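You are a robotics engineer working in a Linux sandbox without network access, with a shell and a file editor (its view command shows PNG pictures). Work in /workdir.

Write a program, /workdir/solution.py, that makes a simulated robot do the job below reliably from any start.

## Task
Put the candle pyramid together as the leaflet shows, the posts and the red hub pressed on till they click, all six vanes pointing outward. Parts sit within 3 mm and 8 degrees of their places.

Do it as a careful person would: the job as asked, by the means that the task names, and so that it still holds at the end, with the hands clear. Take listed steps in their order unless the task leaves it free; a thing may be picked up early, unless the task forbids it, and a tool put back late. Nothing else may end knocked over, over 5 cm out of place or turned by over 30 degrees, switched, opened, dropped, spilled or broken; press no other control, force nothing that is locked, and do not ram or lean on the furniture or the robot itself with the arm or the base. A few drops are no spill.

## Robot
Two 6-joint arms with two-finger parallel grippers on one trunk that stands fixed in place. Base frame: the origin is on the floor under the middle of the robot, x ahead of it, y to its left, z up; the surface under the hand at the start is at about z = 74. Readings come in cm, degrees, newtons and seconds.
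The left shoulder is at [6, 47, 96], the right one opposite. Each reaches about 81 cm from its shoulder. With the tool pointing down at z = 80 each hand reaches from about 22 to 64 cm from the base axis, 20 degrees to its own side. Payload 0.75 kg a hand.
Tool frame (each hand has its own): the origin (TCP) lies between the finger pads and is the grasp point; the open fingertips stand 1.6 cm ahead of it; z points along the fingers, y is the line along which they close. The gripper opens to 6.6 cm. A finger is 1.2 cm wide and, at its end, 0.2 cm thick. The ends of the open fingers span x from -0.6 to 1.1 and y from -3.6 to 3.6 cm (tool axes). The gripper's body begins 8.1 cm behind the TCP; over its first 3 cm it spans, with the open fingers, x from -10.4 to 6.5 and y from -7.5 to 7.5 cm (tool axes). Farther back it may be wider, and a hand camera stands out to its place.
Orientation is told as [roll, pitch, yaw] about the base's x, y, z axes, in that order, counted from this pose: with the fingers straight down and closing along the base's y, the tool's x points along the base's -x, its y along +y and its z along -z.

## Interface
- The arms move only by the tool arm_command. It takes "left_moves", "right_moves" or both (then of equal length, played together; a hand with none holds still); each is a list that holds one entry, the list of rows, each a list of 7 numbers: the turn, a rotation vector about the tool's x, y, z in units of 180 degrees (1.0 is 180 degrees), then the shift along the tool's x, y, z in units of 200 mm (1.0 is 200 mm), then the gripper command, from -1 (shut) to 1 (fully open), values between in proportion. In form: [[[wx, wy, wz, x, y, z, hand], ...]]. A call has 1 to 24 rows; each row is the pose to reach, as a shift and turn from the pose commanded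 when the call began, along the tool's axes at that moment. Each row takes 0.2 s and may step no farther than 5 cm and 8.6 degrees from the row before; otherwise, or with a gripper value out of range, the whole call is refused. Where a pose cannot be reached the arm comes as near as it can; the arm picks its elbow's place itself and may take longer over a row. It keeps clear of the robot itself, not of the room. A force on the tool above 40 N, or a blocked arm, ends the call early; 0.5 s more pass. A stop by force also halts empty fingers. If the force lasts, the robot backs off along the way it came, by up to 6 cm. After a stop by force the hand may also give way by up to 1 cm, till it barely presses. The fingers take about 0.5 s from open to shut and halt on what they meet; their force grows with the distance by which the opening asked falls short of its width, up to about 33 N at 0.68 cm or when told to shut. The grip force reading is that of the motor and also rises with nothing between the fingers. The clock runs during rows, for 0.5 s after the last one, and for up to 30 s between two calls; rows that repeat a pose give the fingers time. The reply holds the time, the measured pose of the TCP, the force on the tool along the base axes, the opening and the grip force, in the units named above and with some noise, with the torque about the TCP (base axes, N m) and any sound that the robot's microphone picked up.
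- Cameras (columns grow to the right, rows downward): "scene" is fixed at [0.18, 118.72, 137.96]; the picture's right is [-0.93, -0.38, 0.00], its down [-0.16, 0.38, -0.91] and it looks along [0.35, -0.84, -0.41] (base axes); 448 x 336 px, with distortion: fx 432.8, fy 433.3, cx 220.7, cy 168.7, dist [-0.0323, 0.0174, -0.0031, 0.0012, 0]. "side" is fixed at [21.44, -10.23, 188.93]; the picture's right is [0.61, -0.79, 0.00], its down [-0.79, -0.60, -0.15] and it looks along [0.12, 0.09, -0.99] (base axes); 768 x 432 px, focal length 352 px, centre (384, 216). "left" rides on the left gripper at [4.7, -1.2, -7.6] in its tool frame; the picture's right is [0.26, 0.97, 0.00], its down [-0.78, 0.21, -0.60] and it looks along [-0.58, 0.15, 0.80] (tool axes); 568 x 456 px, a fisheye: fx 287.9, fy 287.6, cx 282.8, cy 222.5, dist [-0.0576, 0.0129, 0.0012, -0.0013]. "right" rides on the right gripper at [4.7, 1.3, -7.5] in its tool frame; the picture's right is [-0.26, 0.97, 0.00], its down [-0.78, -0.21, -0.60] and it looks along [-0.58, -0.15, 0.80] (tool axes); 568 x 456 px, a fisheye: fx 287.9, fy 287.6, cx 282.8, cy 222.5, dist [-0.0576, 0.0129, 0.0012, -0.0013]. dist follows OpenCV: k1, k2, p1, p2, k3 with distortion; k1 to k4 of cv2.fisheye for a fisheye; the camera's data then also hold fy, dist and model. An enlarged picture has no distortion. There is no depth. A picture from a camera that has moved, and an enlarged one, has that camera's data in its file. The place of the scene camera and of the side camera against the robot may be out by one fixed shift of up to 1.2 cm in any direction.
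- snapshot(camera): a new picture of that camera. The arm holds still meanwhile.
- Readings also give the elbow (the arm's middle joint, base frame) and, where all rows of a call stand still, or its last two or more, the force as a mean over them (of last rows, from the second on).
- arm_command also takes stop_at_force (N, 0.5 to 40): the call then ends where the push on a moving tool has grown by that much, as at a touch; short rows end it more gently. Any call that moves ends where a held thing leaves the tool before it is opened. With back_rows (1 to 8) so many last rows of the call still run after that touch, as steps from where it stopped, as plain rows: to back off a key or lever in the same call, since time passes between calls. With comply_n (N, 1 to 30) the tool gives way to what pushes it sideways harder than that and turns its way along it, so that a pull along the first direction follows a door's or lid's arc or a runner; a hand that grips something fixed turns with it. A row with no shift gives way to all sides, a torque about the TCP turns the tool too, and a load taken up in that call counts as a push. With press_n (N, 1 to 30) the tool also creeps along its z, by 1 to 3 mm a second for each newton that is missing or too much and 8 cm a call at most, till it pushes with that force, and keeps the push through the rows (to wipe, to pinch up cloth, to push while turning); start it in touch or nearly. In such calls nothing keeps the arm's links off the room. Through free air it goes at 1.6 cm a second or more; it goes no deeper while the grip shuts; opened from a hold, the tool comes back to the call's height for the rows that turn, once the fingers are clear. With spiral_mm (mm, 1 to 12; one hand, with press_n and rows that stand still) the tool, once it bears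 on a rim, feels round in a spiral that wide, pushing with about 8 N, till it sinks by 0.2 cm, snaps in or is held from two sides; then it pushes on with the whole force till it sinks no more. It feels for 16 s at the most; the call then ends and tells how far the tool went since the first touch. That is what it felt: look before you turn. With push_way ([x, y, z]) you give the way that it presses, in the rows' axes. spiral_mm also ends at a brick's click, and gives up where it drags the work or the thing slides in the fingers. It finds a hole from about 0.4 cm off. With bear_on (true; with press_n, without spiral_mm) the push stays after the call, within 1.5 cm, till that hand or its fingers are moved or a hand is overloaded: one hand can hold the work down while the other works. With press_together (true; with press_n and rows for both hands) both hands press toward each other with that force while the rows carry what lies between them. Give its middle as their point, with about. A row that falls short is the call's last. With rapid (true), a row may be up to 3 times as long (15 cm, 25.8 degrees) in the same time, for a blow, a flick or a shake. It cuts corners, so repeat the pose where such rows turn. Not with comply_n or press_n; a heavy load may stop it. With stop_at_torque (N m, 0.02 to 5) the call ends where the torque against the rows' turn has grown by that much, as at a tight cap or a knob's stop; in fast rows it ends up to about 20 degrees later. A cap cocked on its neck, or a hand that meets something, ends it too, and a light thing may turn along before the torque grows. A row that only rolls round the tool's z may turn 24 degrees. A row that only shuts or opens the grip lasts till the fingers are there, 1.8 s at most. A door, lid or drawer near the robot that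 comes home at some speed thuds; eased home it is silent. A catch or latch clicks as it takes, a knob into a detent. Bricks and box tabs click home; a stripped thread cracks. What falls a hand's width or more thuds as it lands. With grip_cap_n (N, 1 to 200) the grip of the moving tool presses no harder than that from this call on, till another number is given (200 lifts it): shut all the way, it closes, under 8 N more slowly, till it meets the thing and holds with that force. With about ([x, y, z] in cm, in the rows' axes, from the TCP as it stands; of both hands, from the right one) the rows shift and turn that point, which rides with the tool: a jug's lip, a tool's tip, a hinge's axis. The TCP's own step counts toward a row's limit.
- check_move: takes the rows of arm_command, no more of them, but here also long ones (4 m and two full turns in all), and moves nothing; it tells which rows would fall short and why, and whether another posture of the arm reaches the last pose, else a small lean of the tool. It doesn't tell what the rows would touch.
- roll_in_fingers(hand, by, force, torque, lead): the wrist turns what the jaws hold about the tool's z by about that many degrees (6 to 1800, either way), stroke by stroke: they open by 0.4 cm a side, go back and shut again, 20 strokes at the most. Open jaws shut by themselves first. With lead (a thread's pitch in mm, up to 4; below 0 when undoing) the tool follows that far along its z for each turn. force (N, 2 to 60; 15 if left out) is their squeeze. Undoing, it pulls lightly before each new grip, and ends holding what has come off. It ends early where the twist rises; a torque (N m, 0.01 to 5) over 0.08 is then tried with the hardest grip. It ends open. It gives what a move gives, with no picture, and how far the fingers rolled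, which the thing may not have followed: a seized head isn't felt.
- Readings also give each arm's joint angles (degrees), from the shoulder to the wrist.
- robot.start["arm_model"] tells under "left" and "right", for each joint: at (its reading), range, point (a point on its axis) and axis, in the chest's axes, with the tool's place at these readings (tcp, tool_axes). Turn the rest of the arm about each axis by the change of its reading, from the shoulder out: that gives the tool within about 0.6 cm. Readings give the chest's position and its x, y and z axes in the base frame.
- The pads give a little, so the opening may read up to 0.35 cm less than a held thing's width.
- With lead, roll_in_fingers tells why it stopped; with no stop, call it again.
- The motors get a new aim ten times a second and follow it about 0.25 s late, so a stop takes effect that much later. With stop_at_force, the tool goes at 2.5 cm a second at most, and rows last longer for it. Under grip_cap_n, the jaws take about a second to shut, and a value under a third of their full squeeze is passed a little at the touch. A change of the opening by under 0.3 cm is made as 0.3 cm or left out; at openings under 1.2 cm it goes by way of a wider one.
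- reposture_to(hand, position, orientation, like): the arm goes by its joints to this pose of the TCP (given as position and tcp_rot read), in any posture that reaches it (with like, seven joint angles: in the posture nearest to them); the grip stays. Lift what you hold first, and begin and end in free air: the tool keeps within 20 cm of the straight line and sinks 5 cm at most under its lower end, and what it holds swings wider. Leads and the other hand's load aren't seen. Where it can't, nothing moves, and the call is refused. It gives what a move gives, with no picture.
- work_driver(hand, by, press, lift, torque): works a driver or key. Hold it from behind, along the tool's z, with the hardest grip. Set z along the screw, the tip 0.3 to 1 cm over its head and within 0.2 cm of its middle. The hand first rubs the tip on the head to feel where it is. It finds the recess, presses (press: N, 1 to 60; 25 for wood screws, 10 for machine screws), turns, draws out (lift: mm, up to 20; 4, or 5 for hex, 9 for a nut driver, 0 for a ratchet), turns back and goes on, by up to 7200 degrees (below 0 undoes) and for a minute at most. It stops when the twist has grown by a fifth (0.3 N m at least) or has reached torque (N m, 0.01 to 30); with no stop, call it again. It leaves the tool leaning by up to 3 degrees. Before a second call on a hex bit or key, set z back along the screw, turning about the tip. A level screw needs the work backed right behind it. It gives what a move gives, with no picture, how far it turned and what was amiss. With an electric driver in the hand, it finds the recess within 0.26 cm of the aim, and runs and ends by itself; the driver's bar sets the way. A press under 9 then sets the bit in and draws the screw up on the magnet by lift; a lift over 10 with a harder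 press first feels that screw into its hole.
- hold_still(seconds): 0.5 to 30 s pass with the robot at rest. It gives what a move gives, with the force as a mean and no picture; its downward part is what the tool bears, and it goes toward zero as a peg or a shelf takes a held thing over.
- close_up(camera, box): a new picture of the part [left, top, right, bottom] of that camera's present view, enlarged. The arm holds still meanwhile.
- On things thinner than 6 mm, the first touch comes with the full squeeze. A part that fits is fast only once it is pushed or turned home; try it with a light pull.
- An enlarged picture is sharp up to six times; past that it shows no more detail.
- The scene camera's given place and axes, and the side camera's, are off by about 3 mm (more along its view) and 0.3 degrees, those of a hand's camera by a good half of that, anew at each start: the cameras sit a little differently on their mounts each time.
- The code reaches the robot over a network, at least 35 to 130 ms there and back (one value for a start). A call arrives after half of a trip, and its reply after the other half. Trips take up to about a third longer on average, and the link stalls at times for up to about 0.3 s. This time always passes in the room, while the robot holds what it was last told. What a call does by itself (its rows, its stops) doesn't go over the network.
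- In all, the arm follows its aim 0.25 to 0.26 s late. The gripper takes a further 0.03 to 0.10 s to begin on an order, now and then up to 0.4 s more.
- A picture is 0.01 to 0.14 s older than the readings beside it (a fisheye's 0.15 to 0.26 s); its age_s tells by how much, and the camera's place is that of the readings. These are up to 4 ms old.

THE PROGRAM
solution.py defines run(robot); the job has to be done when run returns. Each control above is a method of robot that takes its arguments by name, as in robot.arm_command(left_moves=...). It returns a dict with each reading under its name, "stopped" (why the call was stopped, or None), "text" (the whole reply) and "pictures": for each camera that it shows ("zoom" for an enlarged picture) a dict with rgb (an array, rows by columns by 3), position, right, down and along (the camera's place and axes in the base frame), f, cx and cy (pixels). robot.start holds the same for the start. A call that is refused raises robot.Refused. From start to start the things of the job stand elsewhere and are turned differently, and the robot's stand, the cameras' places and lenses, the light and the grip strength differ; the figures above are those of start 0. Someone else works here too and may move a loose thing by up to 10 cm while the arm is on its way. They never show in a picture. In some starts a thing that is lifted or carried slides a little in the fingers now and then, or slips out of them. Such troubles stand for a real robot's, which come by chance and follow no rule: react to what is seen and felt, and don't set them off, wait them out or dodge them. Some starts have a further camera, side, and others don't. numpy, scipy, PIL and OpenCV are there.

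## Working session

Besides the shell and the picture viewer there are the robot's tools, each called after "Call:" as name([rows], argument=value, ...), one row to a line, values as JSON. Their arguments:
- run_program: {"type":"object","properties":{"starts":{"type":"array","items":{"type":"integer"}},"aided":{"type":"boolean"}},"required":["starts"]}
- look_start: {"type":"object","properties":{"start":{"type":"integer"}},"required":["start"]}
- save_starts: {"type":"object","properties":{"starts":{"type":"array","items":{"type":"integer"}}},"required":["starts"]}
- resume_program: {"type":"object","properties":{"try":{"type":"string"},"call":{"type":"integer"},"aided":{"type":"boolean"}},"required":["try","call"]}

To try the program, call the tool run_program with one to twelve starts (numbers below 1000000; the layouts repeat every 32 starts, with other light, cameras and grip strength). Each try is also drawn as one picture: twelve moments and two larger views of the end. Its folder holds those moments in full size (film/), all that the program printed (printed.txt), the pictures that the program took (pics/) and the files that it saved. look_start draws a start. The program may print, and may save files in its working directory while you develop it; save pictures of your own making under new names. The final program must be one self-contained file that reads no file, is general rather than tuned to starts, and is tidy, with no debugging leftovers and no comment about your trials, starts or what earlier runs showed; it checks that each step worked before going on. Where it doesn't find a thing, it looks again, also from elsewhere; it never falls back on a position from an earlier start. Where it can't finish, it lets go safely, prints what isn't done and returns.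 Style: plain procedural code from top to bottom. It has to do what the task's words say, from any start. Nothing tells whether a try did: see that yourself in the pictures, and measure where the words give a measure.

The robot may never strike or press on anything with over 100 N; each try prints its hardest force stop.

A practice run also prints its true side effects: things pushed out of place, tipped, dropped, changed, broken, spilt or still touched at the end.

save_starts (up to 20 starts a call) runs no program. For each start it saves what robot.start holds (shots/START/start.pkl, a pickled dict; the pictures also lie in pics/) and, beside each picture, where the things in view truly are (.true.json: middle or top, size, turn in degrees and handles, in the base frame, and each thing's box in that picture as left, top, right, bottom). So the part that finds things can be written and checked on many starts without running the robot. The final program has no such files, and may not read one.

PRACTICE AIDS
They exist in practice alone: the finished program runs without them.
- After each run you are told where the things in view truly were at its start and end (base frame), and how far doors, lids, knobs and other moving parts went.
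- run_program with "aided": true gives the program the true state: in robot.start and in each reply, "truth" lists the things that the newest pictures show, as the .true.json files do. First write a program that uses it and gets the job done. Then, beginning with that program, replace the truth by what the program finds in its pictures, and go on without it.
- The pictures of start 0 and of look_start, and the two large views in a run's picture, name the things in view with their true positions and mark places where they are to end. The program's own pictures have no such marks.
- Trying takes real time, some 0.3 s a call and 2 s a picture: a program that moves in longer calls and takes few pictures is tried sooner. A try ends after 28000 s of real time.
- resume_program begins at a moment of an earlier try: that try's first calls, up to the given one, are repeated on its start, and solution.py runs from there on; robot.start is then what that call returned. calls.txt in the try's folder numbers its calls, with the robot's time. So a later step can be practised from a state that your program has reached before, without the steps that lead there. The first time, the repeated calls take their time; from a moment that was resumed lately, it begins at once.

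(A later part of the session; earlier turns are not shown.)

```bash
cd /workdir; cat src/n_survey.py src/o_mend.py src/p_job.py
```

```text
# ------------------------------------------------------------ looking over the table

TABLE_SPOTS = np.array([(x, y, 76) for x in range(26, 81, 6) for y in range(-54, 49, 6)], float)
BASE_RIM = np.array([polar(11, bearing) for bearing in range(0, 360, 30)])


def new_world(robot):
    """Till the table has been seen, all the room up to the height of the tallest part counts as taken."""
    unseen = cloud_of([box_corners((64, 66), (-120, 60), (92, 108))], 1.5)
    return Record(robot=robot, arms={side: new_arm(robot, side) for side in ("left", "right")}, parts=[], fixtures=unseen,
                  table=TABLE_HEIGHT, unknown=21, chance=np.random.default_rng(0), tuning=np.zeros(24), spoiled={})


def lookouts(world, arm, points, count, distances, ways):
    """Postures from which the camera sees the points from new sides; ways lists from where they were seen."""
    chance, room = world.chance, room_for(world, arm)
    turns = np.array([tool_turn(*angles) for angles in chance.uniform((-15, -180, -45), (55, 180, 45), (5000, 3))])
    sights = turns @ SIGHT
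    eyes = chance.choice(points, len(turns)) - sights * chance.uniform(*distances, (len(turns), 1))
    poses = np.array([frame(eye - R @ arm.mount[:3, 3], R) for eye, R in zip(eyes, turns)])
    q, strain = easiest_postures(arm.shoulder, poses)
    easy = (strain < 1.5) & (poses[:, 2, 3] > room.table + 3) & (eyes[:, 0] > 20)
    q, eyes, sights = q[easy], eyes[easy], sights[easy]
    toward, nearness = unit(points - eyes[:, None]), distances[0] / norm(points - eyes[:, None], axis=2)
    worth = ((toward * sights[:, None]).sum(2) > 0.93) * np.minimum(1.4 * nearness, 1) ** 2
    chosen, usable = [], np.ones(len(q), bool)
    while len(chosen) < count and usable.any():
        novelty = np.min([norm(toward - way, axis=2) for way in ways] + [np.full(worth.shape, 0.6)], 0)
        seen = sum(way.any(1) for way in ways)
        k = np.argmax(usable * (0.01 + (worth * novelty / (1 + seen) ** 1.5).sum(1)))
        usable[k] = False
        if arm_gap(room, arm, q[k], FULL_OPENING, arm.load) > 2.4:
            chosen.append(q[k])
            ways.append(toward[k] * (worth[k] > 0)[:, None])
    return chosen


def tour(world, arm, points, count, distances, ways, framed=None):
    """Takes pictures of the points from many sides."""
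    if not other_arm(world, arm).load:
        park(world, other_arm(world, arm))
    stops, views = lookouts(world, arm, points, count, distances, ways), []
    while stops:
        q = stops.pop(np.argmin([travel(arm, arm.q, stop) for stop in stops]))
        if go(world, arm, q, None if arm.load else FULL_OPENING):
            views.append(look(arm, framed))
            mask_fingers(views[-1])
    return views


def balance_white(arm, views):
    """Takes the colour cast out of a camera's pictures, by the mat."""
    pixels = np.hstack([view.rgb[::6, ::6] * view.gains for view in views])
    colour = np.median(pixels[likeness(tones(pixels), PAINT_TABLE[PAINTS.index("mat")]) > 0.5], 0)
    gains = np.clip(np.nan_to_num(MAT_COLOUR * colour[1] / colour, nan=1), 0.9, 1.1).astype(np.float32)
    arm.gains = arm.gains * gains
    for view in views:
        view.gains = arm.gains


def spot_base(views):
    """Where a brown disc of the base's size lies, or None."""
    brown = paint_field(views, TABLE_HEIGHT)[PAINTS.index("brown"), round(BASE_TOP / LAYER)]
    radius = norm(np.mgrid[-55:56, -55:56], axis=0) * CELL
    disc, beside = radius < 10, (radius > 13) & (radius < 16)
    fitting = cv2.filter2D(brown.copy(), -1, disc / disc.sum() - beside / beside.sum())
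    cell = np.array(np.unravel_index(fitting.argmax(), fitting.shape))
    return frame([*(FIELD_CORNER + CELL * cell), TABLE_HEIGHT + BASE_TOP]) if fitting.max() > 0.4 else None


def tune_by_base(world, views, base):
    """Calibrates the arms by the views that show the base. Returns its pose, or None if too few do."""
    S, slack = SHAPES["base"], (4, 4, 6, 2, 2, 2)
    shares = [in_sight(view, project(view, apply(base, BASE_RIM))).mean() for view in views]
    showing = [views[k] for k in np.argsort(shares)[::-1] if shares[k] > 0.4]
    bearings = [bearing_of(best_spin([view], S, fit([view], [guess(S, slide(view, S, base, 6), slack)]).pose, (), 60)[:3, 0])
                for view in showing[:7]]
    base = base @ spin(min(bearings, key=lambda b: abs(wrap(np.subtract(bearings, b), 120)).sum(), default=0) * EZ)
    for reach in (6, 2):
        fits = [(view, fit([view], [guess(S, slide(view, S, base, reach), slack)])) for view in showing]
        sightings = [sighting(view, found) for view, found in fits if found.score > 0.45]
        if any(sum(s.arm is arm for s in sightings) < 4 for arm in world.arms.values()):
            return None
        base = calibrate(world, sightings, base)
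        for view in views:
            locate(view)
    return base


def take_stock(world, views):
    """Adds the things that the views show and that are not yet known. Returns whether all are known."""
    field = paint_field(views, world.table)
    world.mat = mat_of(field) if len(world.parts) == 1 else world.mat
    for kind, (count, *_) in LYING.items():
        lost = [part for part in world.parts if part.kind == kind and part.lost and is_loose(part)]
        wanted = count - sum(part.kind == kind for part in world.parts) + len(lost)
        for found in find(world, views, field, kind, wanted) if wanted else []:
            if lost:
                lost.sort(key=lambda part: norm(part.pose[:3, 3] - found.pose[:3, 3]))
                part = lost.pop(0)
                part.pose, part.lost = found.pose, False
            else:
                world.parts.append(new_part(kind, found.pose))
    return all(sum(part.kind == kind and not part.lost for part in world.parts) == LYING[kind][0] for kind in STEPS)


def survey(world):
    """Looks over the table, calibrates by the base, and finds the parts. Returns whether the base was found."""
    views, ways = [], []
    for _ in range(3):
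        for arm in world.arms.values():
            new = tour(world, arm, TABLE_SPOTS, 12, (30, 44), ways)
            if new:
                balance_white(arm, new)
            views += new
        base = None if world.parts else spot_base(views)
        if base is not None:
            for arm in list(world.arms.values())[::-1]:
                views += tour(world, arm, base[None, :3, 3], 5, (28, 50), [], apply(base, BASE_RIM))
            base = tune_by_base(world, views, base)
            world.parts = [] if base is None else [new_part("base", base)]
        if world.parts and take_stock(world, views):
            break
    if first_of(world, "leaflet"):
        world.fixtures = np.zeros((0, 3))
    world.unknown = 0
    return bool(world.parts)


# ------------------------------------------------------------ when things go wrong

def views_of(views, part):
    """The nearest views that have the part in them."""
    spot = apply(pose_of(part), MIDDLES[part.kind])
    showing = [view for view in views if in_sight(view, project(view, spot), 25)]
    return sorted(showing, key=lambda view: norm(view.pose[:3, 3] - spot))[:6]


def find_base_again(world, views):
    base, spot = first_of(world, "base"), spot_base(views)
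    if spot is not None:
        base.pose = shifted(base.pose, (spot - base.pose)[:3, 3] * [1, 1, 0])
        found = refit(world, views_of(views, base), base, (1, 1, 8, 1, 1, 0.2), 0, 60)
        if found.sure:
            base.pose, base.lost = found.pose, False


def seat_if_home(world, part):
    """A part that counts as loose but is seen in a free seat counts as seated."""
    carrier = first_of(world, STEPS[part.kind].parent)
    for seat in free_seats(world, part.kind) if is_seated(carrier) else []:
        off = inv(pose_of(carrier) @ seat) @ part.pose
        lean = angle(off[:3, 2], EZ) if part.kind in ROUND else min(norm(turn_of(off @ T)) for T in spins(part.kind))
        if is_home(part.kind, norm(off[:2, 3]), abs(off[2, 3]), lean):
            part.parent, part.seat = carrier, seat @ spin(turn_of(off)[2] * (part.kind in ROUND) * EZ)


def check_known(world, views):
    """Fits the known parts in the views. Loose ones that are gone count as lost; returns the doubtful seated ones."""
    base, doubtful = first_of(world, "base"), []
    if base.lost:
        find_base_again(world, views)
    for part in [base] + [p for kind in STEPS for p in world.parts if p.kind == kind and not p.holder]:
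        seeing = views_of(views, part)
        if len(seeing) < 2:
            continue
        carries = part.kind in ("base", "turntable", "hub") and not is_loose(part)
        found = refit(world, seeing, part, (4, 4, 6, 0.5, 0.5, 0.4), 0, 180 * carries * (part is not base))
        if found.count < 60:
            continue
        off = norm(apply(found.pose, found.pivot) - apply(pose_of(part), found.pivot))
        there = found.score > (0.5 if part.lost and is_loose(part) else 0.33) and off < (0.6 if part.parent else 2)
        if there and (carries or is_loose(part)):
            believe(world, part, found.pose)
        part.lost = not there and not part.parent
        if there and is_loose(part):
            seat_if_home(world, part)
        if part.parent and not there:
            doubtful.append(part)
    return doubtful


def look_closer(world, parts):
    """Looks at seated parts from near by; those that are not home count as loose again."""
    for part in parts:
        if part.parent:
            sits_well(world, part, [])


def look_for_lost(world):
    """Looks for what is lost: near where it was, then farther round. What stays lost is forgotten."""
    spots = np.array([pose_of(part)[:3, 3] for part in world.parts if part.lost] or [TABLE_SPOTS.mean(0)])
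    apart = norm((TABLE_SPOTS[:, None] - spots)[..., :2], axis=2).min(1)
    views, world.unknown = [], 8
    for radius, count in ((14, 4), (28, 6), (200, 10)):
        if any(part.lost for part in world.parts) or radius > 100:
            for arm in free_arms(world, spots[0])[:1 if radius < 20 else 2]:
                views += tour(world, arm, TABLE_SPOTS[apart < radius], count, (26, 42), [])
            look_closer(world, check_known(world, views))
            if take_stock(world, views) and not any(part.lost for part in world.parts):
                break
    world.parts, world.unknown = [part for part in world.parts if not (part.lost and is_loose(part))], 0
    for part in world.parts:
        part.lost = False


def set_down(world, arm):
    """Lays the held part on a free spot of the mat. Returns whether it did."""
    part, room, count = arm.load, room_for(world, arm), 3000
    turns = np.array([tool_turn(*a) for a in world.chance.uniform((-10, -180, -180), (70, 180, 180), (count, 3))])
    poses = np.array([frame(ORIGIN, R @ part.grip[:3, :3]) for R in turns])
    poses[:, :2, 3] = world.chance.uniform(world.mat[0] + 8, np.minimum(world.mat[1] - 8, 62), (count, 2))
    poses[:, 2, 3] = world.table + 0.25 - (poses[:, 2, :3] @ SOLIDS[part.kind].corners.T).min(1)
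    tools = poses @ inv(part.grip)
    q, strain = easiest_postures(arm.shoulder, tools)
    costs = strain + poses[:, 2, :3] @ MIDDLES[part.kind] + poses[:, 2, 3] + norm(tools[:, :3, 3] - arm.pose[:3, 3], axis=1) / 40
    for k in np.argsort(costs)[:np.isfinite(costs).sum()]:
        if gap(SOLIDS[part.kind], poses[k], room.cloud) >= FAR and stance_cost(room, arm, q[k], open_span(arm.opening), 4) < 1.5:
            if not go(world, arm, nearest_posture(arm, shifted(tools[k], 4 * EZ), q[k])) or glide(arm, tools[k], 1.0, free=False):
                return False
            part.pose, part.holder, part.lost, arm.load = pose_of(part), None, True, None
            let_go(arm)
            return True
    return False


def missing_clicks(world):
    seated = sum(part.kind in CLICKING and part.parent is not None for part in world.parts)
    return seated - sum(arm.clicks for arm in world.arms.values())


def press_again(world):
    """Presses once more on what is likeliest to lack its click; on a post by way of the crown, once that is on."""
    part = min((p for p in world.parts if p.kind in CLICKING and p.parent), key=lambda p: p.pressed)
    part.pressed += 1
    top, turns = part, spins(part.kind)
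    if part.kind == "post" and not free_seats(world, "crown"):
        top = first_of(world, "crown")
        turns = [spin((bearing_of(part.seat[:3, 3]) - bearing_of(top.seat[:3, 0])) * EZ)]
    grasps = [turned_grasp(grasp, T) for grasp in GRASPS[top.kind] if grasp.final for T in turns]
    poses, span = pose_of(top) @ np.array([grasp.pose for grasp in grasps]), open_span(max(grasp.width for grasp in grasps))
    stance, arm = min(((best_stance(room_of(world), arm, poses, span, 0, pushing=True), arm) for arm in world.arms.values()),
                      key=lambda pair: pair[0].cost)
    if stance.cost < np.inf and reach_for(world, arm, top, grasps[stance.index], stance.q):
        set_fingers(arm, 0, 5)
        press_home(world, top, arm, [arm])
        let_go(arm)


def inspect(world):
    """Looks at the finished pyramid from all round. Returns whether every part is still in its place."""
    base = first_of(world, "base")
    points = apply(base.pose, [polar(8, bearing, z) for bearing in range(0, 360, 60) for z in (3, 19)])
    views = [view for arm in world.arms.values() for view in tour(world, arm, points, 4, (27, 40), [])]
    look_closer(world, check_known(world, views))
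    return not any(free_seats(world, kind) for kind in STEPS)


# ------------------------------------------------------------------ the job

PATIENCE = 32


def seats_to_fill(world, kind):
    """The free seats; of the posts' seats the farthest, since a post is in the way of those behind it."""
    seats, base = free_seats(world, kind), first_of(world, "base")
    return [max(seats, key=lambda seat: (base.pose @ seat)[0, 3])] if kind == "post" else seats


def next_way(world, kind):
    """The part to go on with, and what to do with it."""
    search, held = new_search(world, kind, seats_to_fill(world, kind)), [part for part in world.parts if part.holder]
    if held:
        return Record(**vars(way_on(search, held[0].holder, hold_of(held[0]), 2)), part=held[0])
    return way_up(search, [part for part in world.parts if part.kind == kind and is_loose(part)])


def work_on(world, kind):
    """Takes the next step toward one more part of the kind in its place. A step that fails counts as dearer from then on."""
    way = next_way(world, kind)
    if np.isinf(way.cost):
        if not any(arm.load and set_down(world, arm) for arm in world.arms.values()):
            for part in world.parts:
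                part.lost |= part.kind == kind and is_loose(part)
    elif way.by:
        swung = swing(world, first_of(world, STEPS[kind].parent), way.by)
        world.spoiled["swing"] = world.spoiled.get("swing", 0) + (0.3 if swung else 2)
    elif not {"pick": pick, "pass": hand_over, "place": place}[way.act](world, way.part, way):
        world.spoiled[way.key] = world.spoiled.get(way.key, 0) + 1


def cup_strain(world, base_pose):
    """How hard it is for the hands to get at the three cups from the side."""
    tools = np.array([frame(polar(8.8, 0, 5.5), tool_turn(tilt, heading))
                      for tilt in (65, 75, 85) for heading in range(120, 241, 15)])
    return sum(min(easiest_postures(arm.shoulder, base_pose @ spin(a * EZ) @ tools)[1].min(initial=10)
                   for arm in world.arms.values()) for a in (60, 180, 300))


def turn_base(world):
    """Turns the bare base so that no cup lies behind the pyramid, where no hand would get at it."""
    base = first_of(world, "base")
    for _ in range(4):
        costs = {by: cup_strain(world, base.pose @ spin(by * EZ)) + abs(by) / 40 for by in range(-60, 61, 5)}
        by = min(costs, key=costs.get)
        if costs[by] < costs[0] - 1.5:
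            swing(world, base, by)
        if base.lost:
            look_for_lost(world)


def next_step(world):
    """Does what is next. Returns how much of the patience that takes if it leads nowhere, or 0 if all is done."""
    holding = [arm for arm in world.arms.values() if arm.load and still_held(world, arm)]
    due = [kind for kind in STEPS if free_seats(world, kind)]
    if any(part.lost and not (holding and is_loose(part)) for part in world.parts):
        look_for_lost(world)
    elif holding and is_seated(first_of(world, STEPS[holding[0].load.kind].parent)):
        work_on(world, holding[0].load.kind)
    elif holding:
        set_down(world, holding[0])
    elif missing_clicks(world) > 0 and any(p.kind in CLICKING and p.parent and p.pressed < 2 for p in world.parts):
        press_again(world)
    elif not due:
        return 0 if inspect(world) else 1
    elif any(part.kind == due[0] and not part.parent for part in world.parts):
        work_on(world, due[0])
    else:
        look_for_lost(world)
        return 8
    return 1


def assemble(world):
    """Works through the leaflet till all is in place, or till many steps in a row have led nowhere."""
    most, patience, effort = 0, PATIENCE, 1
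    while patience > 0 and effort:
        try:
            effort = next_step(world)
        except world.robot.Refused as refusal:
            print("A move was refused:", refusal)
            for arm in world.arms.values():
                arm.aim = None
        seated = len(riders(world, first_of(world, "base")))
        patience -= effort
        if seated > most:
            most, patience, world.spoiled = seated, PATIENCE, {}


def finish(world):
    """Lays down what is still held, takes the hands away and tells what is not done."""
    for arm in world.arms.values():
        if arm.load and not any(set_down(world, arm) for _ in range(3)):
            print("The", arm.side, "hand found no room to lay down the", arm.load.kind)
    for arm in 2 * list(world.arms.values()):
        park(world, arm)
    undone = [f"{len(free_seats(world, kind))} x {kind}" for kind in STEPS if free_seats(world, kind)]
    undone += [f"{missing_clicks(world)} x click"] * (missing_clicks(world) > 0)
    print("Not done: " + ", ".join(undone) if undone else "The pyramid is put together.")


def run(robot):
    world = new_world(robot)
    if survey(world):
        turn_base(world)
        assemble(world)
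    else:
        print("The base was not found.")
    finish(world)
```

```bash
cd /workdir; cat src/c_fit.py src/i_see.py src/i2_find.py
```

```text
# ------------------------------------------------------- fitting to pictures

def view_of(picture, gains):
    rgb = cv2.GaussianBlur(picture["rgb"].astype(np.uint8), (0, 0), 0.8)
    return Record(f=picture["f"], centre=np.array([picture["cx"], picture["cy"]]), size=np.array(rgb.shape[1::-1]),
                  rgb=rgb, gains=gains, blind=np.zeros(rgb.shape[:2], np.uint8))


def project(view, points):
    local = (points - view.pose[:3, 3]) @ view.pose[:3, :3]
    return view.f * local[..., :2] / np.maximum(local[..., 2:], 0.5) + view.centre


def rays(view, pixels):
    flat = (np.asarray(pixels, float) - view.centre) / view.f
    return unit(np.concatenate([flat, np.ones(flat.shape[:-1] + (1,))], -1) @ view.pose[:3, :3].T)


def on_level(view, pixels, z):
    way = rays(view, pixels)
    return view.pose[:3, 3] + way * (z - view.pose[2, 3]) / np.minimum(way[..., 2:], -0.05)


def in_sight(view, pixels, margin=4):
    inside = np.all((pixels > margin) & (pixels < view.size - 1 - margin), -1)
    spots = np.clip(pixels, 0, view.size - 1).astype(int)
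    return inside & (view.blind[spots[..., 1], spots[..., 0]] == 0)


def paint_maps(view, paints):
    """The likeness to each of the paints, at half size."""
    tone = tones(cv2.resize(view.rgb, None, fx=0.5, fy=0.5, interpolation=cv2.INTER_AREA) * view.gains)
    return [likeness(tone, PAINT_TABLE[paint]) for paint in paints]


def seen_edges(view, S, T, others=(), most=700):
    """The edge samples of a shape that show in a view, in the shape's frame and in pixels."""
    eye = apply(inv(T), view.pose[:3, 3])
    rows = outline(S, eye)
    index = np.arange(len(rows))
    index = index[in_sight(view, project(view, apply(T, rows[:, :3])))]
    index = index[np.linspace(0, len(index) - 1, min(most, len(index))).astype(int)]
    index = index[~hidden(rows[index, :3] + 0.02 * rows[index, 6:9], eye, S.pieces)]
    if len(others):
        index = index[~hidden(apply(T, rows[index, :3]), view.pose[:3, 3], others)]
    rows = rows[index]
    pixels = project(view, apply(T, rows[:, :3]))
    along, out = (project(view, apply(T, rows[:, :3] + 0.01 * rows[:, k:k + 3])) - pixels for k in (3, 6))
    normals = unit(along[:, ::-1] * [1, -1])
    normals *= np.where((normals * out).sum(1, keepdims=True) < 0, -1, 1)
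    return Record(points=rows[:, :3], pixels=pixels, normals=normals, paints=rows[:, 9].astype(int),
                  kinds=rows[:, 10].astype(int), index=index)


def match_edges(view, E, reach, shaded):
    """For each sample the offset along its normal of the likeliest edge, and its strength."""
    offsets = np.arange(-reach - 4, reach + 5, dtype=np.float32)
    spots = E.pixels[:, None] + offsets[:, None] * E.normals[:, None]
    along = E.normals[:, None, ::-1] * [1, -1]
    colour = sum(cv2.remap(view.rgb, (spots + k * along).astype(np.float32), None, cv2.INTER_LINEAR,
                           borderMode=cv2.BORDER_REPLICATE) * view.gains for k in (-1.5, 0, 1.5)) / 3
    level = np.sqrt(colour + 8)
    step = norm(level[:, 2:] - level[:, :-2], axis=2)
    tone, ranges = tones(colour), PAINT_TABLE[E.paints][:, None]
    inner, outer = likeness(tone[:, 1:-7], ranges), likeness(tone[:, 7:-1], ranges)
    if shaded:
        inner = np.maximum(inner, 0.6 * likeness(tone[:, 1:-7], ranges + SHADE))
    rises = level[:, 6:-2].sum(2) > level[:, 2:-6].sum(2)
    kinds = E.kinds[:, None]
    fitting = np.where(kinds == 0, (0.1 + 0.9 * inner) * (1 - 0.6 * outer),
                       np.where(kinds == 1, 0.1 + 0.6 * np.minimum(inner, outer), rises * (0.4 + 0.6 * inner)))
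    before, here, after = step[:, 2:-4], step[:, 3:-3], step[:, 4:-2]
    strength = fitting * here ** 2 / (here ** 2 + 0.3) * (here >= before) * (here > after)
    strength *= in_sight(view, spots[:, 4:-4], 2)
    best = np.argmax(strength * np.exp(-0.7 * (offsets[4:-4] / reach) ** 2), 1)
    pick = np.arange(len(best)), best
    bend = np.minimum(before[pick] - 2 * here[pick] + after[pick], -1e-6)
    return offsets[4:-4][best] + np.clip(0.5 * (before[pick] - after[pick]) / bend, -0.5, 0.5), strength[pick]


def slide(view, S, T, reach, others=()):
    """T shifted across the line of sight, by up to reach, to where the paints fit best."""
    E = seen_edges(view, S, T, others)
    keep = E.kinds != 1
    if keep.sum() < 10:
        return T
    middle = apply(T, E.points.mean(0))
    depth = (middle - view.pose[:3, 3]) @ view.pose[:3, 2]
    span = int(min(reach * view.f / depth / 2, 140)) + 1
    total = np.zeros((2 * span + 1, 2 * span + 1), np.float32)
    paints = np.unique(E.paints[keep])
    for paint, image in zip(paints, paint_maps(view, paints)):
        chosen = keep & (E.paints == paint)
        image = cv2.copyMakeBorder(cv2.GaussianBlur(image, (0, 0), 1.2), *[span + 4] * 4, cv2.BORDER_REPLICATE)
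        for sign in (-1, 1):
            for u, v in (E.pixels[chosen] / 2 + 2 * sign * E.normals[chosen] + 4.25).astype(int):
                total -= sign * image[v:v + 2 * span + 1, u:u + 2 * span + 1]
    grid = np.arange(-span, span + 1) / span
    total *= 1 - 0.12 * (grid ** 2 + grid[:, None] ** 2)
    v, u = np.unravel_index(total.argmax(), total.shape)
    old = project(view, middle)
    R = align(rays(view, old), rays(view, old + 2 * np.array([u - span, v - span])))
    return shifted(T, R @ (middle - view.pose[:3, 3]) + view.pose[:3, 3] - middle)


def pixel_jacobian(view, points, normals, pivot):
    """How far the points move along their normals for a twist (degrees, cm) about the pivot."""
    local = (points - view.pose[:3, 3]) @ view.pose[:3, :3]
    across = np.hstack([normals, -(normals * local[:, :2]).sum(1, keepdims=True) / local[:, 2:]])
    way = view.f / local[:, 2:] * across @ view.pose[:3, :3].T
    return np.hstack([np.radians(np.cross(points - pivot, way)), way])


def guess(S, T, slack, pivot=ORIGIN, others=(), axes=np.eye(3), shaded=False):
    """A shape whose pose may differ from T by about slack.

    That is three turns about the pivot, a point of the shape, and three shifts, along the given axes."""
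    weights = np.kron(np.eye(2), axes.T) / np.array(slack, float)[:, None]
    return Record(shape=S, pose=T, expected=T, prior=weights.T @ weights, pivot=pivot, others=others, shaded=shaded,
                  agree=np.zeros(0), score=0.0, count=0, info=np.zeros((6, 6)))


def fit(views, guesses, reaches=(18, 12, 8, 5, 3, 2), view_slack=(1e-3,) * 6, most=700):
    """Fits the guesses to the views, of which all but the first may be off by view_slack. Returns the first guess."""
    middle = apply(guesses[0].pose, guesses[0].pivot)
    cameras = [guess(None, view.pose, view_slack, apply(inv(view.pose), middle)) for view in views[1:]]
    unknowns = guesses + cameras
    for reach in reaches:
        matches = []
        for k, g in enumerate(guesses):
            for n, view in enumerate(views):
                E = seen_edges(view, g.shape, g.pose, g.others, most)
                if len(E.points) >= 6:
                    E.owner, E.view, E.grain = k, n, max(1, view.f / norm(apply(g.pose, g.pivot) - view.pose[:3, 3]) / 36)
                    offset, E.strength = match_edges(view, E, round(reach * E.grain), g.shaded)
                    E.goal = E.pixels + offset[:, None] * E.normals
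                    matches.append(E)
        for width in (0.8 * reach, 0.5 * reach, max(0.3 * reach, 0.8)):
            centres = [apply(u.pose, u.pivot) for u in unknowns]
            info, pull = np.zeros((6 * len(unknowns),) * 2), np.zeros(6 * len(unknowns))
            for E in matches:
                view, points = views[E.view], apply(guesses[E.owner].pose, E.points)
                E.miss = ((E.goal - project(view, points)) * E.normals).sum(1) / E.grain
                J = np.zeros((len(points), len(unknowns), 6))
                J[:, E.owner] = pixel_jacobian(view, points, E.normals, centres[E.owner])
                if E.view:
                    J[:, len(guesses) + E.view - 1] = -pixel_jacobian(view, points, E.normals, centres[len(guesses) + E.view - 1])
                J = J.reshape(len(points), -1) / E.grain
                weight = E.strength / (1 + (E.miss / width) ** 2) ** 2 / (4 * width ** 2)
                info += J.T @ (J * weight[:, None])
                pull += J.T @ (weight * E.miss)
            pull += np.concatenate([u.prior @ np.r_[turn_of(u.expected @ inv(u.pose)), apply(u.expected, u.pivot) - centre]
                                    for u, centre in zip(unknowns, centres)])
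            twists = np.linalg.solve(info + block_diag(*[u.prior for u in unknowns]), pull).reshape(-1, 6)
            for u, twist, centre in zip(unknowns, twists, centres):
                u.pose = nudged(u.pose, twist, centre)
            for view, camera in zip(views[1:], cameras):
                view.pose = camera.pose
    for k, g in enumerate(guesses):
        g.agree = np.concatenate([[]] + [np.minimum(1.6 * E.strength, 1) * np.exp(-(E.miss / 2) ** 2)
                                         for E in matches if E.owner == k])
        g.count, g.info = len(g.agree), info[6 * k:6 * k + 6, 6 * k:6 * k + 6]
        g.score = g.agree.sum() / (g.count + 5)
    return guesses[0]


# ------------------------------------------------------- seeing known parts

SYMMETRY = {"base": 120, "turntable": 120, "crown": 120, "hub": 60}
ROUND = ("turntable", "tree", "post", "hub", "candle")
HOLD_SLACK = (3, 10, 3, 0.4, 0.15, 0.4)
# A seated vane's blade has play, so its head alone tells how the hub stands.
STEADY = {**SHAPES, "vane": shape([SHAPES["vane"].edges[SHAPES["vane"].edges[:, 0] < 1]], [], SHAPES["vane"].pieces)}


def blockers(world, views, shown):
    """The pieces of the hands and of other things that may hide the shown parts from the views."""
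    things = [(hand_solid(round(arm.opening, 1)), arm.pose, 2 if any(v.arm is arm for v in views) else None)
              for arm in world.arms.values()]
    things += [(SOLIDS[p.kind], pose_of(p), None) for p in world.parts if p not in shown]
    target, pieces = corners_of(*shown), [np.zeros((0, SIDES + 4, 4))]
    for body, T, count in things:
        for view in views:
            box, pixels = project(view, target), project(view, apply(T, body.corners))
            if np.all(pixels.max(0) > box.min(0) - 20) and np.all(pixels.min(0) < box.max(0) + 20):
                pieces.append(body.planes[:count] @ inv(T))
                break
    return np.concatenate(pieces)


def corners_of(*parts):
    return np.vstack([apply(pose_of(part), SOLIDS[part.kind].corners) for part in parts])


def look_at(arm, *parts):
    return look(arm, corners_of(*parts), 25)


def best_spin(views, S, T, others, widest):
    """T turned about its z to where the holes, and whatever else is not round, fit best."""
    radial = abs((S.edges[:, :2] * S.edges[:, 3:5]).sum(1)) > 0.02 * norm(S.edges[:, :2], axis=1)
    marks = shape([S.edges[radial]], [S.flanks[norm(S.flanks[:, :2], axis=1) > 1]], S.pieces)
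    angles = np.arange(-widest, widest + 1, 10)
    tries = [fit(views, [guess(marks, T @ spin(a * EZ), (0.1, 0.1, 8, 0.03, 0.03, 0.03), ORIGIN, others, T[:3, :3])], (11, 4))
             for a in angles]
    return tries[np.argmax([(t.agree - 0.4).sum() - abs(a) / 60 for t, a in zip(tries, angles)])].pose


def guess_for(world, views, part, slack):
    """A part in its believed pose, with those that stand on it."""
    standing = [p for p in world.parts if p.parent is part and p.kind != "hub"]
    S = joined(SHAPES[part.kind], *[placed(STEADY[p.kind], p.seat) for p in standing])
    axes = part.holder.pose[:3, :3] if part.holder else np.eye(3)
    others = blockers(world, views, [part] + standing)
    return guess(S, pose_of(part), slack, MIDDLES[part.kind], others, axes, not is_loose(part))


def restarted(g, T):
    return Record(**{**vars(g), "pose": T, "expected": T})


def refit(world, views, part, slack, search=0.0, widest=0):
    """Fits a part near its believed pose. It may lie as far off as search, and be turned about its z by widest."""
    best = fit(views, [guess_for(world, views, part, slack)])
    if search:
        start = slide(views[0], best.shape, best.expected, search, best.others)
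        if norm(apply(start, best.pivot) - apply(best.pose, best.pivot)) > 0.1:
            found = fit(views, [restarted(best, start)])
            best = found if found.score > best.score + 0.02 else best
        for twist in world.chance.normal(0, np.minimum(slack, [5, 5, 5, 0.3, 0.3, 0.3]), (8, 6)):
            if best.score < 0.4 and best.count > 20 and not widest:
                found = fit(views, [restarted(best, nudged(start, twist, apply(start, best.pivot)))])
                best = found if found.score > best.score + 0.12 else best
    if widest:
        widest = widest if riders(world, part) else min(widest, SYMMETRY[part.kind] // 2)
        start = best_spin(views, best.shape, best.pose, best.others, widest)
        if norm(turn_of(inv(start) @ best.pose)) > 2:
            best = fit(views, [restarted(best, start)], (8, 5, 3, 2))
    best.sure = best.score > 0.25 and best.count > 20
    return best


def see_hold(world, arm, views):
    """Measures how the part lies in the fingers, where it may have swung round. Returns whether it was seen."""
    best = refit(world, views, arm.load, HOLD_SLACK, 0.8)
    if best.score < 0.4:
        for swung in (15, -15, 30, -30, 45, -45, 60, -60, 75, -75, 90, -90):
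            start = nudged(best.expected, np.r_[swung * arm.pose[:3, 1], ORIGIN], apply(arm.pose, 0.5 * EZ))
            found = fit(views, [restarted(best, start)])
            if found.score > max(best.score + 0.1, 0.4) and found.count > 40:
                best, found.sure = found, True
    if best.sure:
        arm.load.grip = inv(arm.pose) @ best.pose
    return best.sure


def believe(world, part, T):
    """Takes over a part's pose as seen; a seated part moves or turns what it sits on."""
    if part.holder:
        part.grip = inv(part.holder.pose) @ T
    elif is_loose(part):
        part.pose = T
    else:
        base, old = first_of(world, "base"), pose_of(part)
        base.pose = shifted(base.pose, (T - old)[:3, 3] * [1, 1, 0])
        turn_in_mind(world, part, turn_of(inv(old) @ T)[2])


def turn_in_mind(world, part, by):
    if part.kind == "base":
        part.pose = part.pose @ spin(by * EZ)
    elif by:
        first_of(world, "turntable").seat = first_of(world, "turntable").seat @ spin(by * EZ)


def motion_of(kind, old, new):
    """What takes a part from the old pose to the new, leaving out a round part's turn about its axis."""
    R = align(old[:3, 2], new[:3, 2]) if kind in ROUND else new[:3, :3] @ old[:3, :3].T
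    return frame(new[:3, 3] - R @ old[:3, 3], R)


# ------------------------------------------------------ finding parts on the table

CELL, LAYER = 0.3, 0.45
FIELD_CORNER, FIELD_SIZE = np.array([12.0, -72.0]), (20, 280, 450)
FIELD_PAINTS = range(7)


def leaning(*tilts):
    return [turn(tilt * EY) for tilt in tilts]


# How many there are, the main paint, the ways in which it may lie, its turns about the vertical,
# and how far above the table it may rest.
LYING = {
    "leaflet": (1, "white", leaning(0), range(-30, 31, 3), [0]),
    "wide rack": (3, "rack", leaning(0), range(0, 180, 5), [0]),
    "long rack": (2, "rack", leaning(0), range(0, 180, 5), [0]),
    "turntable": (1, "white", leaning(0, 20, 107), range(0, 360, 15), [0.2, 2.4]),
    "tree": (3, "green", leaning(0, 80, 102), range(0, 360, 20), [0, 1.2, 2.4]),
    "post": (3, "wood", leaning(0, 10, 80, 90), range(0, 360, 8), [0.2, 2.4]),
    "crown": (1, "brown", leaning(0) + [turn(tilt * EY) @ turn(a * EZ) for tilt in (12, 165) for a in (0, 60)],
              range(0, 360, 10), [0, 2.4]),
    "hub": (1, "red", leaning(0, 20, 143, 180), range(0, 360, 30), [0, 2.4]),
    "vane": (6, "wood", [R @ turn(roll * EX) for R in leaning(-13, 0, 13) for roll in range(-180, 180, 26)],
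             range(0, 360, 12), [0, 0.9, 2.4]),
    "candle": (3, "red", leaning(0, 75, 90, 105), range(0, 360, 15), [0, 2.4]),
}
LEAST_SCORE = {"vane": 0.57, "candle": 0.6, "crown": 0.55, "hub": 0.5, "wide rack": 0.35, "long rack": 0.35}


def mask_fingers(view):
    for corners in finger_corners(view.opening):
        cv2.fillConvexPoly(view.blind, cv2.convexHull(project(view, apply(view.tool, corners)).astype(np.int32)), 1)


def paint_field(views, floor):
    """For each cell of the room over a floor, and each paint, how well the views agree that it has that paint."""
    sums = np.zeros(FIELD_SIZE + (8,), np.float32)
    for view in views:
        seen = 1 - cv2.resize(view.blind, None, fx=0.5, fy=0.5, interpolation=cv2.INTER_AREA).astype(np.float32)
        maps = np.stack([image * seen for image in paint_maps(view, FIELD_PAINTS)] + [seen], -1)
        to_pixels = np.array([[view.f, 0, view.centre[0] - 0.5], [0, view.f, view.centre[1] - 0.5], [0, 0, 2]]) @ view.pose[:3, :3].T
        cells = np.stack(np.meshgrid(*map(np.arange, FIELD_SIZE[1:]), indexing="ij"), -1) * CELL + FIELD_CORNER
        local = np.dstack([cells, np.full(FIELD_SIZE[1:], floor)]) - view.pose[:3, 3]
        weight = (np.clip((75 - norm(local, axis=2)) / 30, 0, 1) * (local @ view.pose[:3, 2] > 10)).astype(np.float32)
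        for k, layer in enumerate(sums):
            H = to_pixels @ np.column_stack([CELL * EY, CELL * EX, np.r_[FIELD_CORNER, floor + k * LAYER] - view.pose[:3, 3]])
            layer += weight[..., None] * cv2.warpPerspective(maps, H, FIELD_SIZE[:0:-1], flags=cv2.INTER_LINEAR | cv2.WARP_INVERSE_MAP)
    sums /= sums[..., 7:] + 0.3
    return np.moveaxis(sums, -1, 0)


def probes(kind, R, lift):
    """Points in and beside a part that rests in an attitude, with their paints and weights, and the part's pose."""
    T = frame(-R @ MIDDLES[kind], R)
    T = shifted(T, (lift - apply(T, SOLIDS[kind].corners)[:, 2].min()) * EZ)
    S, eye = placed(SHAPES[kind], T), 500 * EZ
    edges = S.edges[S.edges[:, 13] < 2]
    inner = np.vstack([np.c_[edges[:, :3] - 0.17 * (edges[:, 6:9] + edges[:, 9:12]), edges[:, 12]], S.flanks[:, [0, 1, 2, 8]]])
    rows = outline(S, eye)
    outer = np.c_[rows[:, :3] + 0.6 * unit(rows[:, 6:9] * [1, 1, 0]), rows[:, 9]][rows[:, 10] == 0]
    outer = outer[~hidden(outer[:, :3] - 30 * EZ, eye, S.pieces)]
    groups = []
    for points, count, weight in ((inner, 40, 1), (outer, 24, -0.6)):
        points = points[(points[:, 2] < (FIELD_SIZE[0] - 1) * LAYER) & (points[:, 3] < len(FIELD_PAINTS))]
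        points = points[np.unique((points[:, :3] / 0.4).round(), axis=0, return_index=True)[1]]
        if len(points):
            chosen = np.random.default_rng(0).permutation(np.linspace(0, len(points) - 1, count).astype(int))
            groups.append(np.c_[points[chosen], np.full(count, weight / count)])
    return np.vstack(groups), T


def mat_of(field):
    """The corners of the mat."""
    bare = cv2.morphologyEx((field[PAINTS.index("mat"), 0] > 0.5).astype(np.uint8), cv2.MORPH_OPEN, np.ones((9, 9)))
    cells = np.argwhere(bare)
    return FIELD_CORNER + CELL * np.array([cells.min(0), cells.max(0)])


def stands(T):
    return T[2, 2] > 0.995


def proposals(world, field, kind):
    """Poses in which a part would fill cells of its paint and have none beside it, the best first."""
    _, paint, attitudes, yaws, lifts = LYING[kind]
    likely = cv2.dilate(field[PAINTS.index(paint)].max(0), np.ones((3, 3)))
    for part in world.parts:
        if is_loose(part) and not part.lost and LYING[part.kind][1] == paint:
            for corners in SOLIDS[part.kind].bodies:
                cells = (apply(part.pose, corners)[:, :2] - FIELD_CORNER) / CELL
                cv2.fillConvexPoly(likely, cv2.convexHull(cells[:, ::-1].round().astype(np.int32)), 0)
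    seeds = np.argwhere(likely[::2, ::2] > 0.55) * 2
    places = FIELD_CORNER + CELL * seeds
    seeds = seeds[(places > world.mat[0] - 3).all(1) & (places < world.mat[1] + [20, 3]).all(1)]
    strides, flat, found = np.array(field.strides) // field.itemsize, field.ravel("K"), []
    for R in attitudes:
        for lift in lifts:
            points, T = probes(kind, R, lift)
            usual = stands(R) and lift == lifts[0]
            for yaw in yaws[:1] if kind in ROUND and stands(R) else yaws:
                cells = (apply(spin(yaw * EZ), points[:, :3]) / [CELL, CELL, LAYER]).round().astype(int)
                offsets = np.c_[points[:, 3].astype(int), cells[:, [2, 0, 1]]] @ strides
                spots = seeds[flat.take(seeds @ strides[2:] + offsets[:8, None], mode="clip").mean(0) > 0.4]
                scores = points[:, 4] @ flat.take(spots @ strides[2:] + offsets[:, None], mode="clip")
                for k in np.argsort(-scores)[:40 if usual else 12]:
                    found.append((scores[k] + 0.1 * usual, spots[k], yaw, T))
    found.sort(key=lambda entry: -entry[0])
    return np.array([frame([*(FIELD_CORNER + spot * CELL), world.table], turn(yaw * EZ)) @ T
                     for score, spot, yaw, T in found[:6000] if score > 0.25]).reshape(-1, 4, 4)


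def overlaps(kind, T, parts):
    """Whether a part in this pose would reach deep into one of the parts."""
    cloud = apply(T, SOLIDS[kind].cloud).astype(np.float32)
    for part in parts:
        planes, local = SOLIDS[part.kind].planes, apply(inv(pose_of(part)), cloud[::3])
        if norm(local.mean(0)) < 35:
            depth = (planes[..., :3] @ local.T + planes[..., 3:]).max(1).min(0)
            if (depth < (0.4 if part.kind[-4:] == kind[-4:] else -0.2)).mean() > 0.35:
                return True
    return False


def best_fit(world, views, kind, starts, known):
    """The best fit of a part, from several starting poses, to the nearest views."""
    middle, spot = MIDDLES[kind], apply(starts[0], MIDDLES[kind])
    views = [view for view in views if kind == "leaflet" or in_sight(view, project(view, spot))]
    views = sorted(views, key=lambda view: norm(view.pose[:3, 3] - spot))[:8]
    others = np.concatenate([np.zeros((0, SIDES + 4, 4))] + [SOLIDS[p.kind].planes @ inv(pose_of(p)) for p in known
                                                            if norm(pose_of(p)[:3, 3] - spot) < 16])
    slack = (10, 10, 10, 0.7, 0.7, 0.7) if kind in STEPS else (0.1, 0.1, 5, 1, 1, 0.05)

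    def fitted(T):
        return fit(views, [guess(SHAPES[kind], T, slack, middle, others)], (12, 8, 5, 3, 2), most=250)

    fits = [fitted(T) for T in starts]
    best = max(fits, key=lambda g: g.score)
    if kind == "vane":
        fits.append(fitted(best.pose @ frame(2.36 * EZ) @ spin(180 * EX)))
    if kind in ("post", "candle", "crown") and best.pose[2, 2] ** 2 > 0.9:
        upright = probes(kind, np.eye(3), LYING[kind][4][0])[1]
        R = turn(bearing_of(best.pose[:3, 0]) * EZ)
        fits.append(fitted(frame([*apply(best.pose, middle)[:2], world.table], R) @ upright))
    return max(fits, key=lambda g: g.score + 0.03 * stands(g.pose))


def find(world, views, field, kind, count):
    """Fits of up to so many parts of a kind that are not among the known ones."""
    known, least = [part for part in world.parts if not part.lost], LEAST_SCORE.get(kind, 0.42)
    poses, middle = proposals(world, field, kind), MIDDLES[kind]
    marks = np.array([middle, middle + 3 * EZ] + [middle + 3 * EX] * (kind not in ROUND))
    found, tries = [], 2 * count + 6
    while len(poses) and tries and sum(g.score > least + 0.05 for g in found) < count:
        places = marks @ poses[:, :3, :3].transpose(0, 2, 1) + poses[:, None, :3, 3]
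        near, starts = norm((places[:, 0] - places[0, 0])[:, :2], axis=1) < 2, []
        for k in np.flatnonzero(near):
            if len(starts) < 4 and all(norm(places[k] - places[j], axis=1).max() > 1.6 for j in starts):
                starts.append(k)
        starts, poses = poses[starts], poses[~near]
        if not overlaps(kind, starts[0], known):
            best, tries = best_fit(world, views, kind, starts, known), tries - 1
            if best.score > least and not overlaps(kind, best.pose, known):
                found.append(best)
                known.append(new_part(kind, best.pose))
    return sorted(found, key=lambda g: -g.score)[:count]


def new_part(kind, pose):
    return Record(kind=kind, pose=pose, parent=None, holder=None, lost=False, pressed=0)
```

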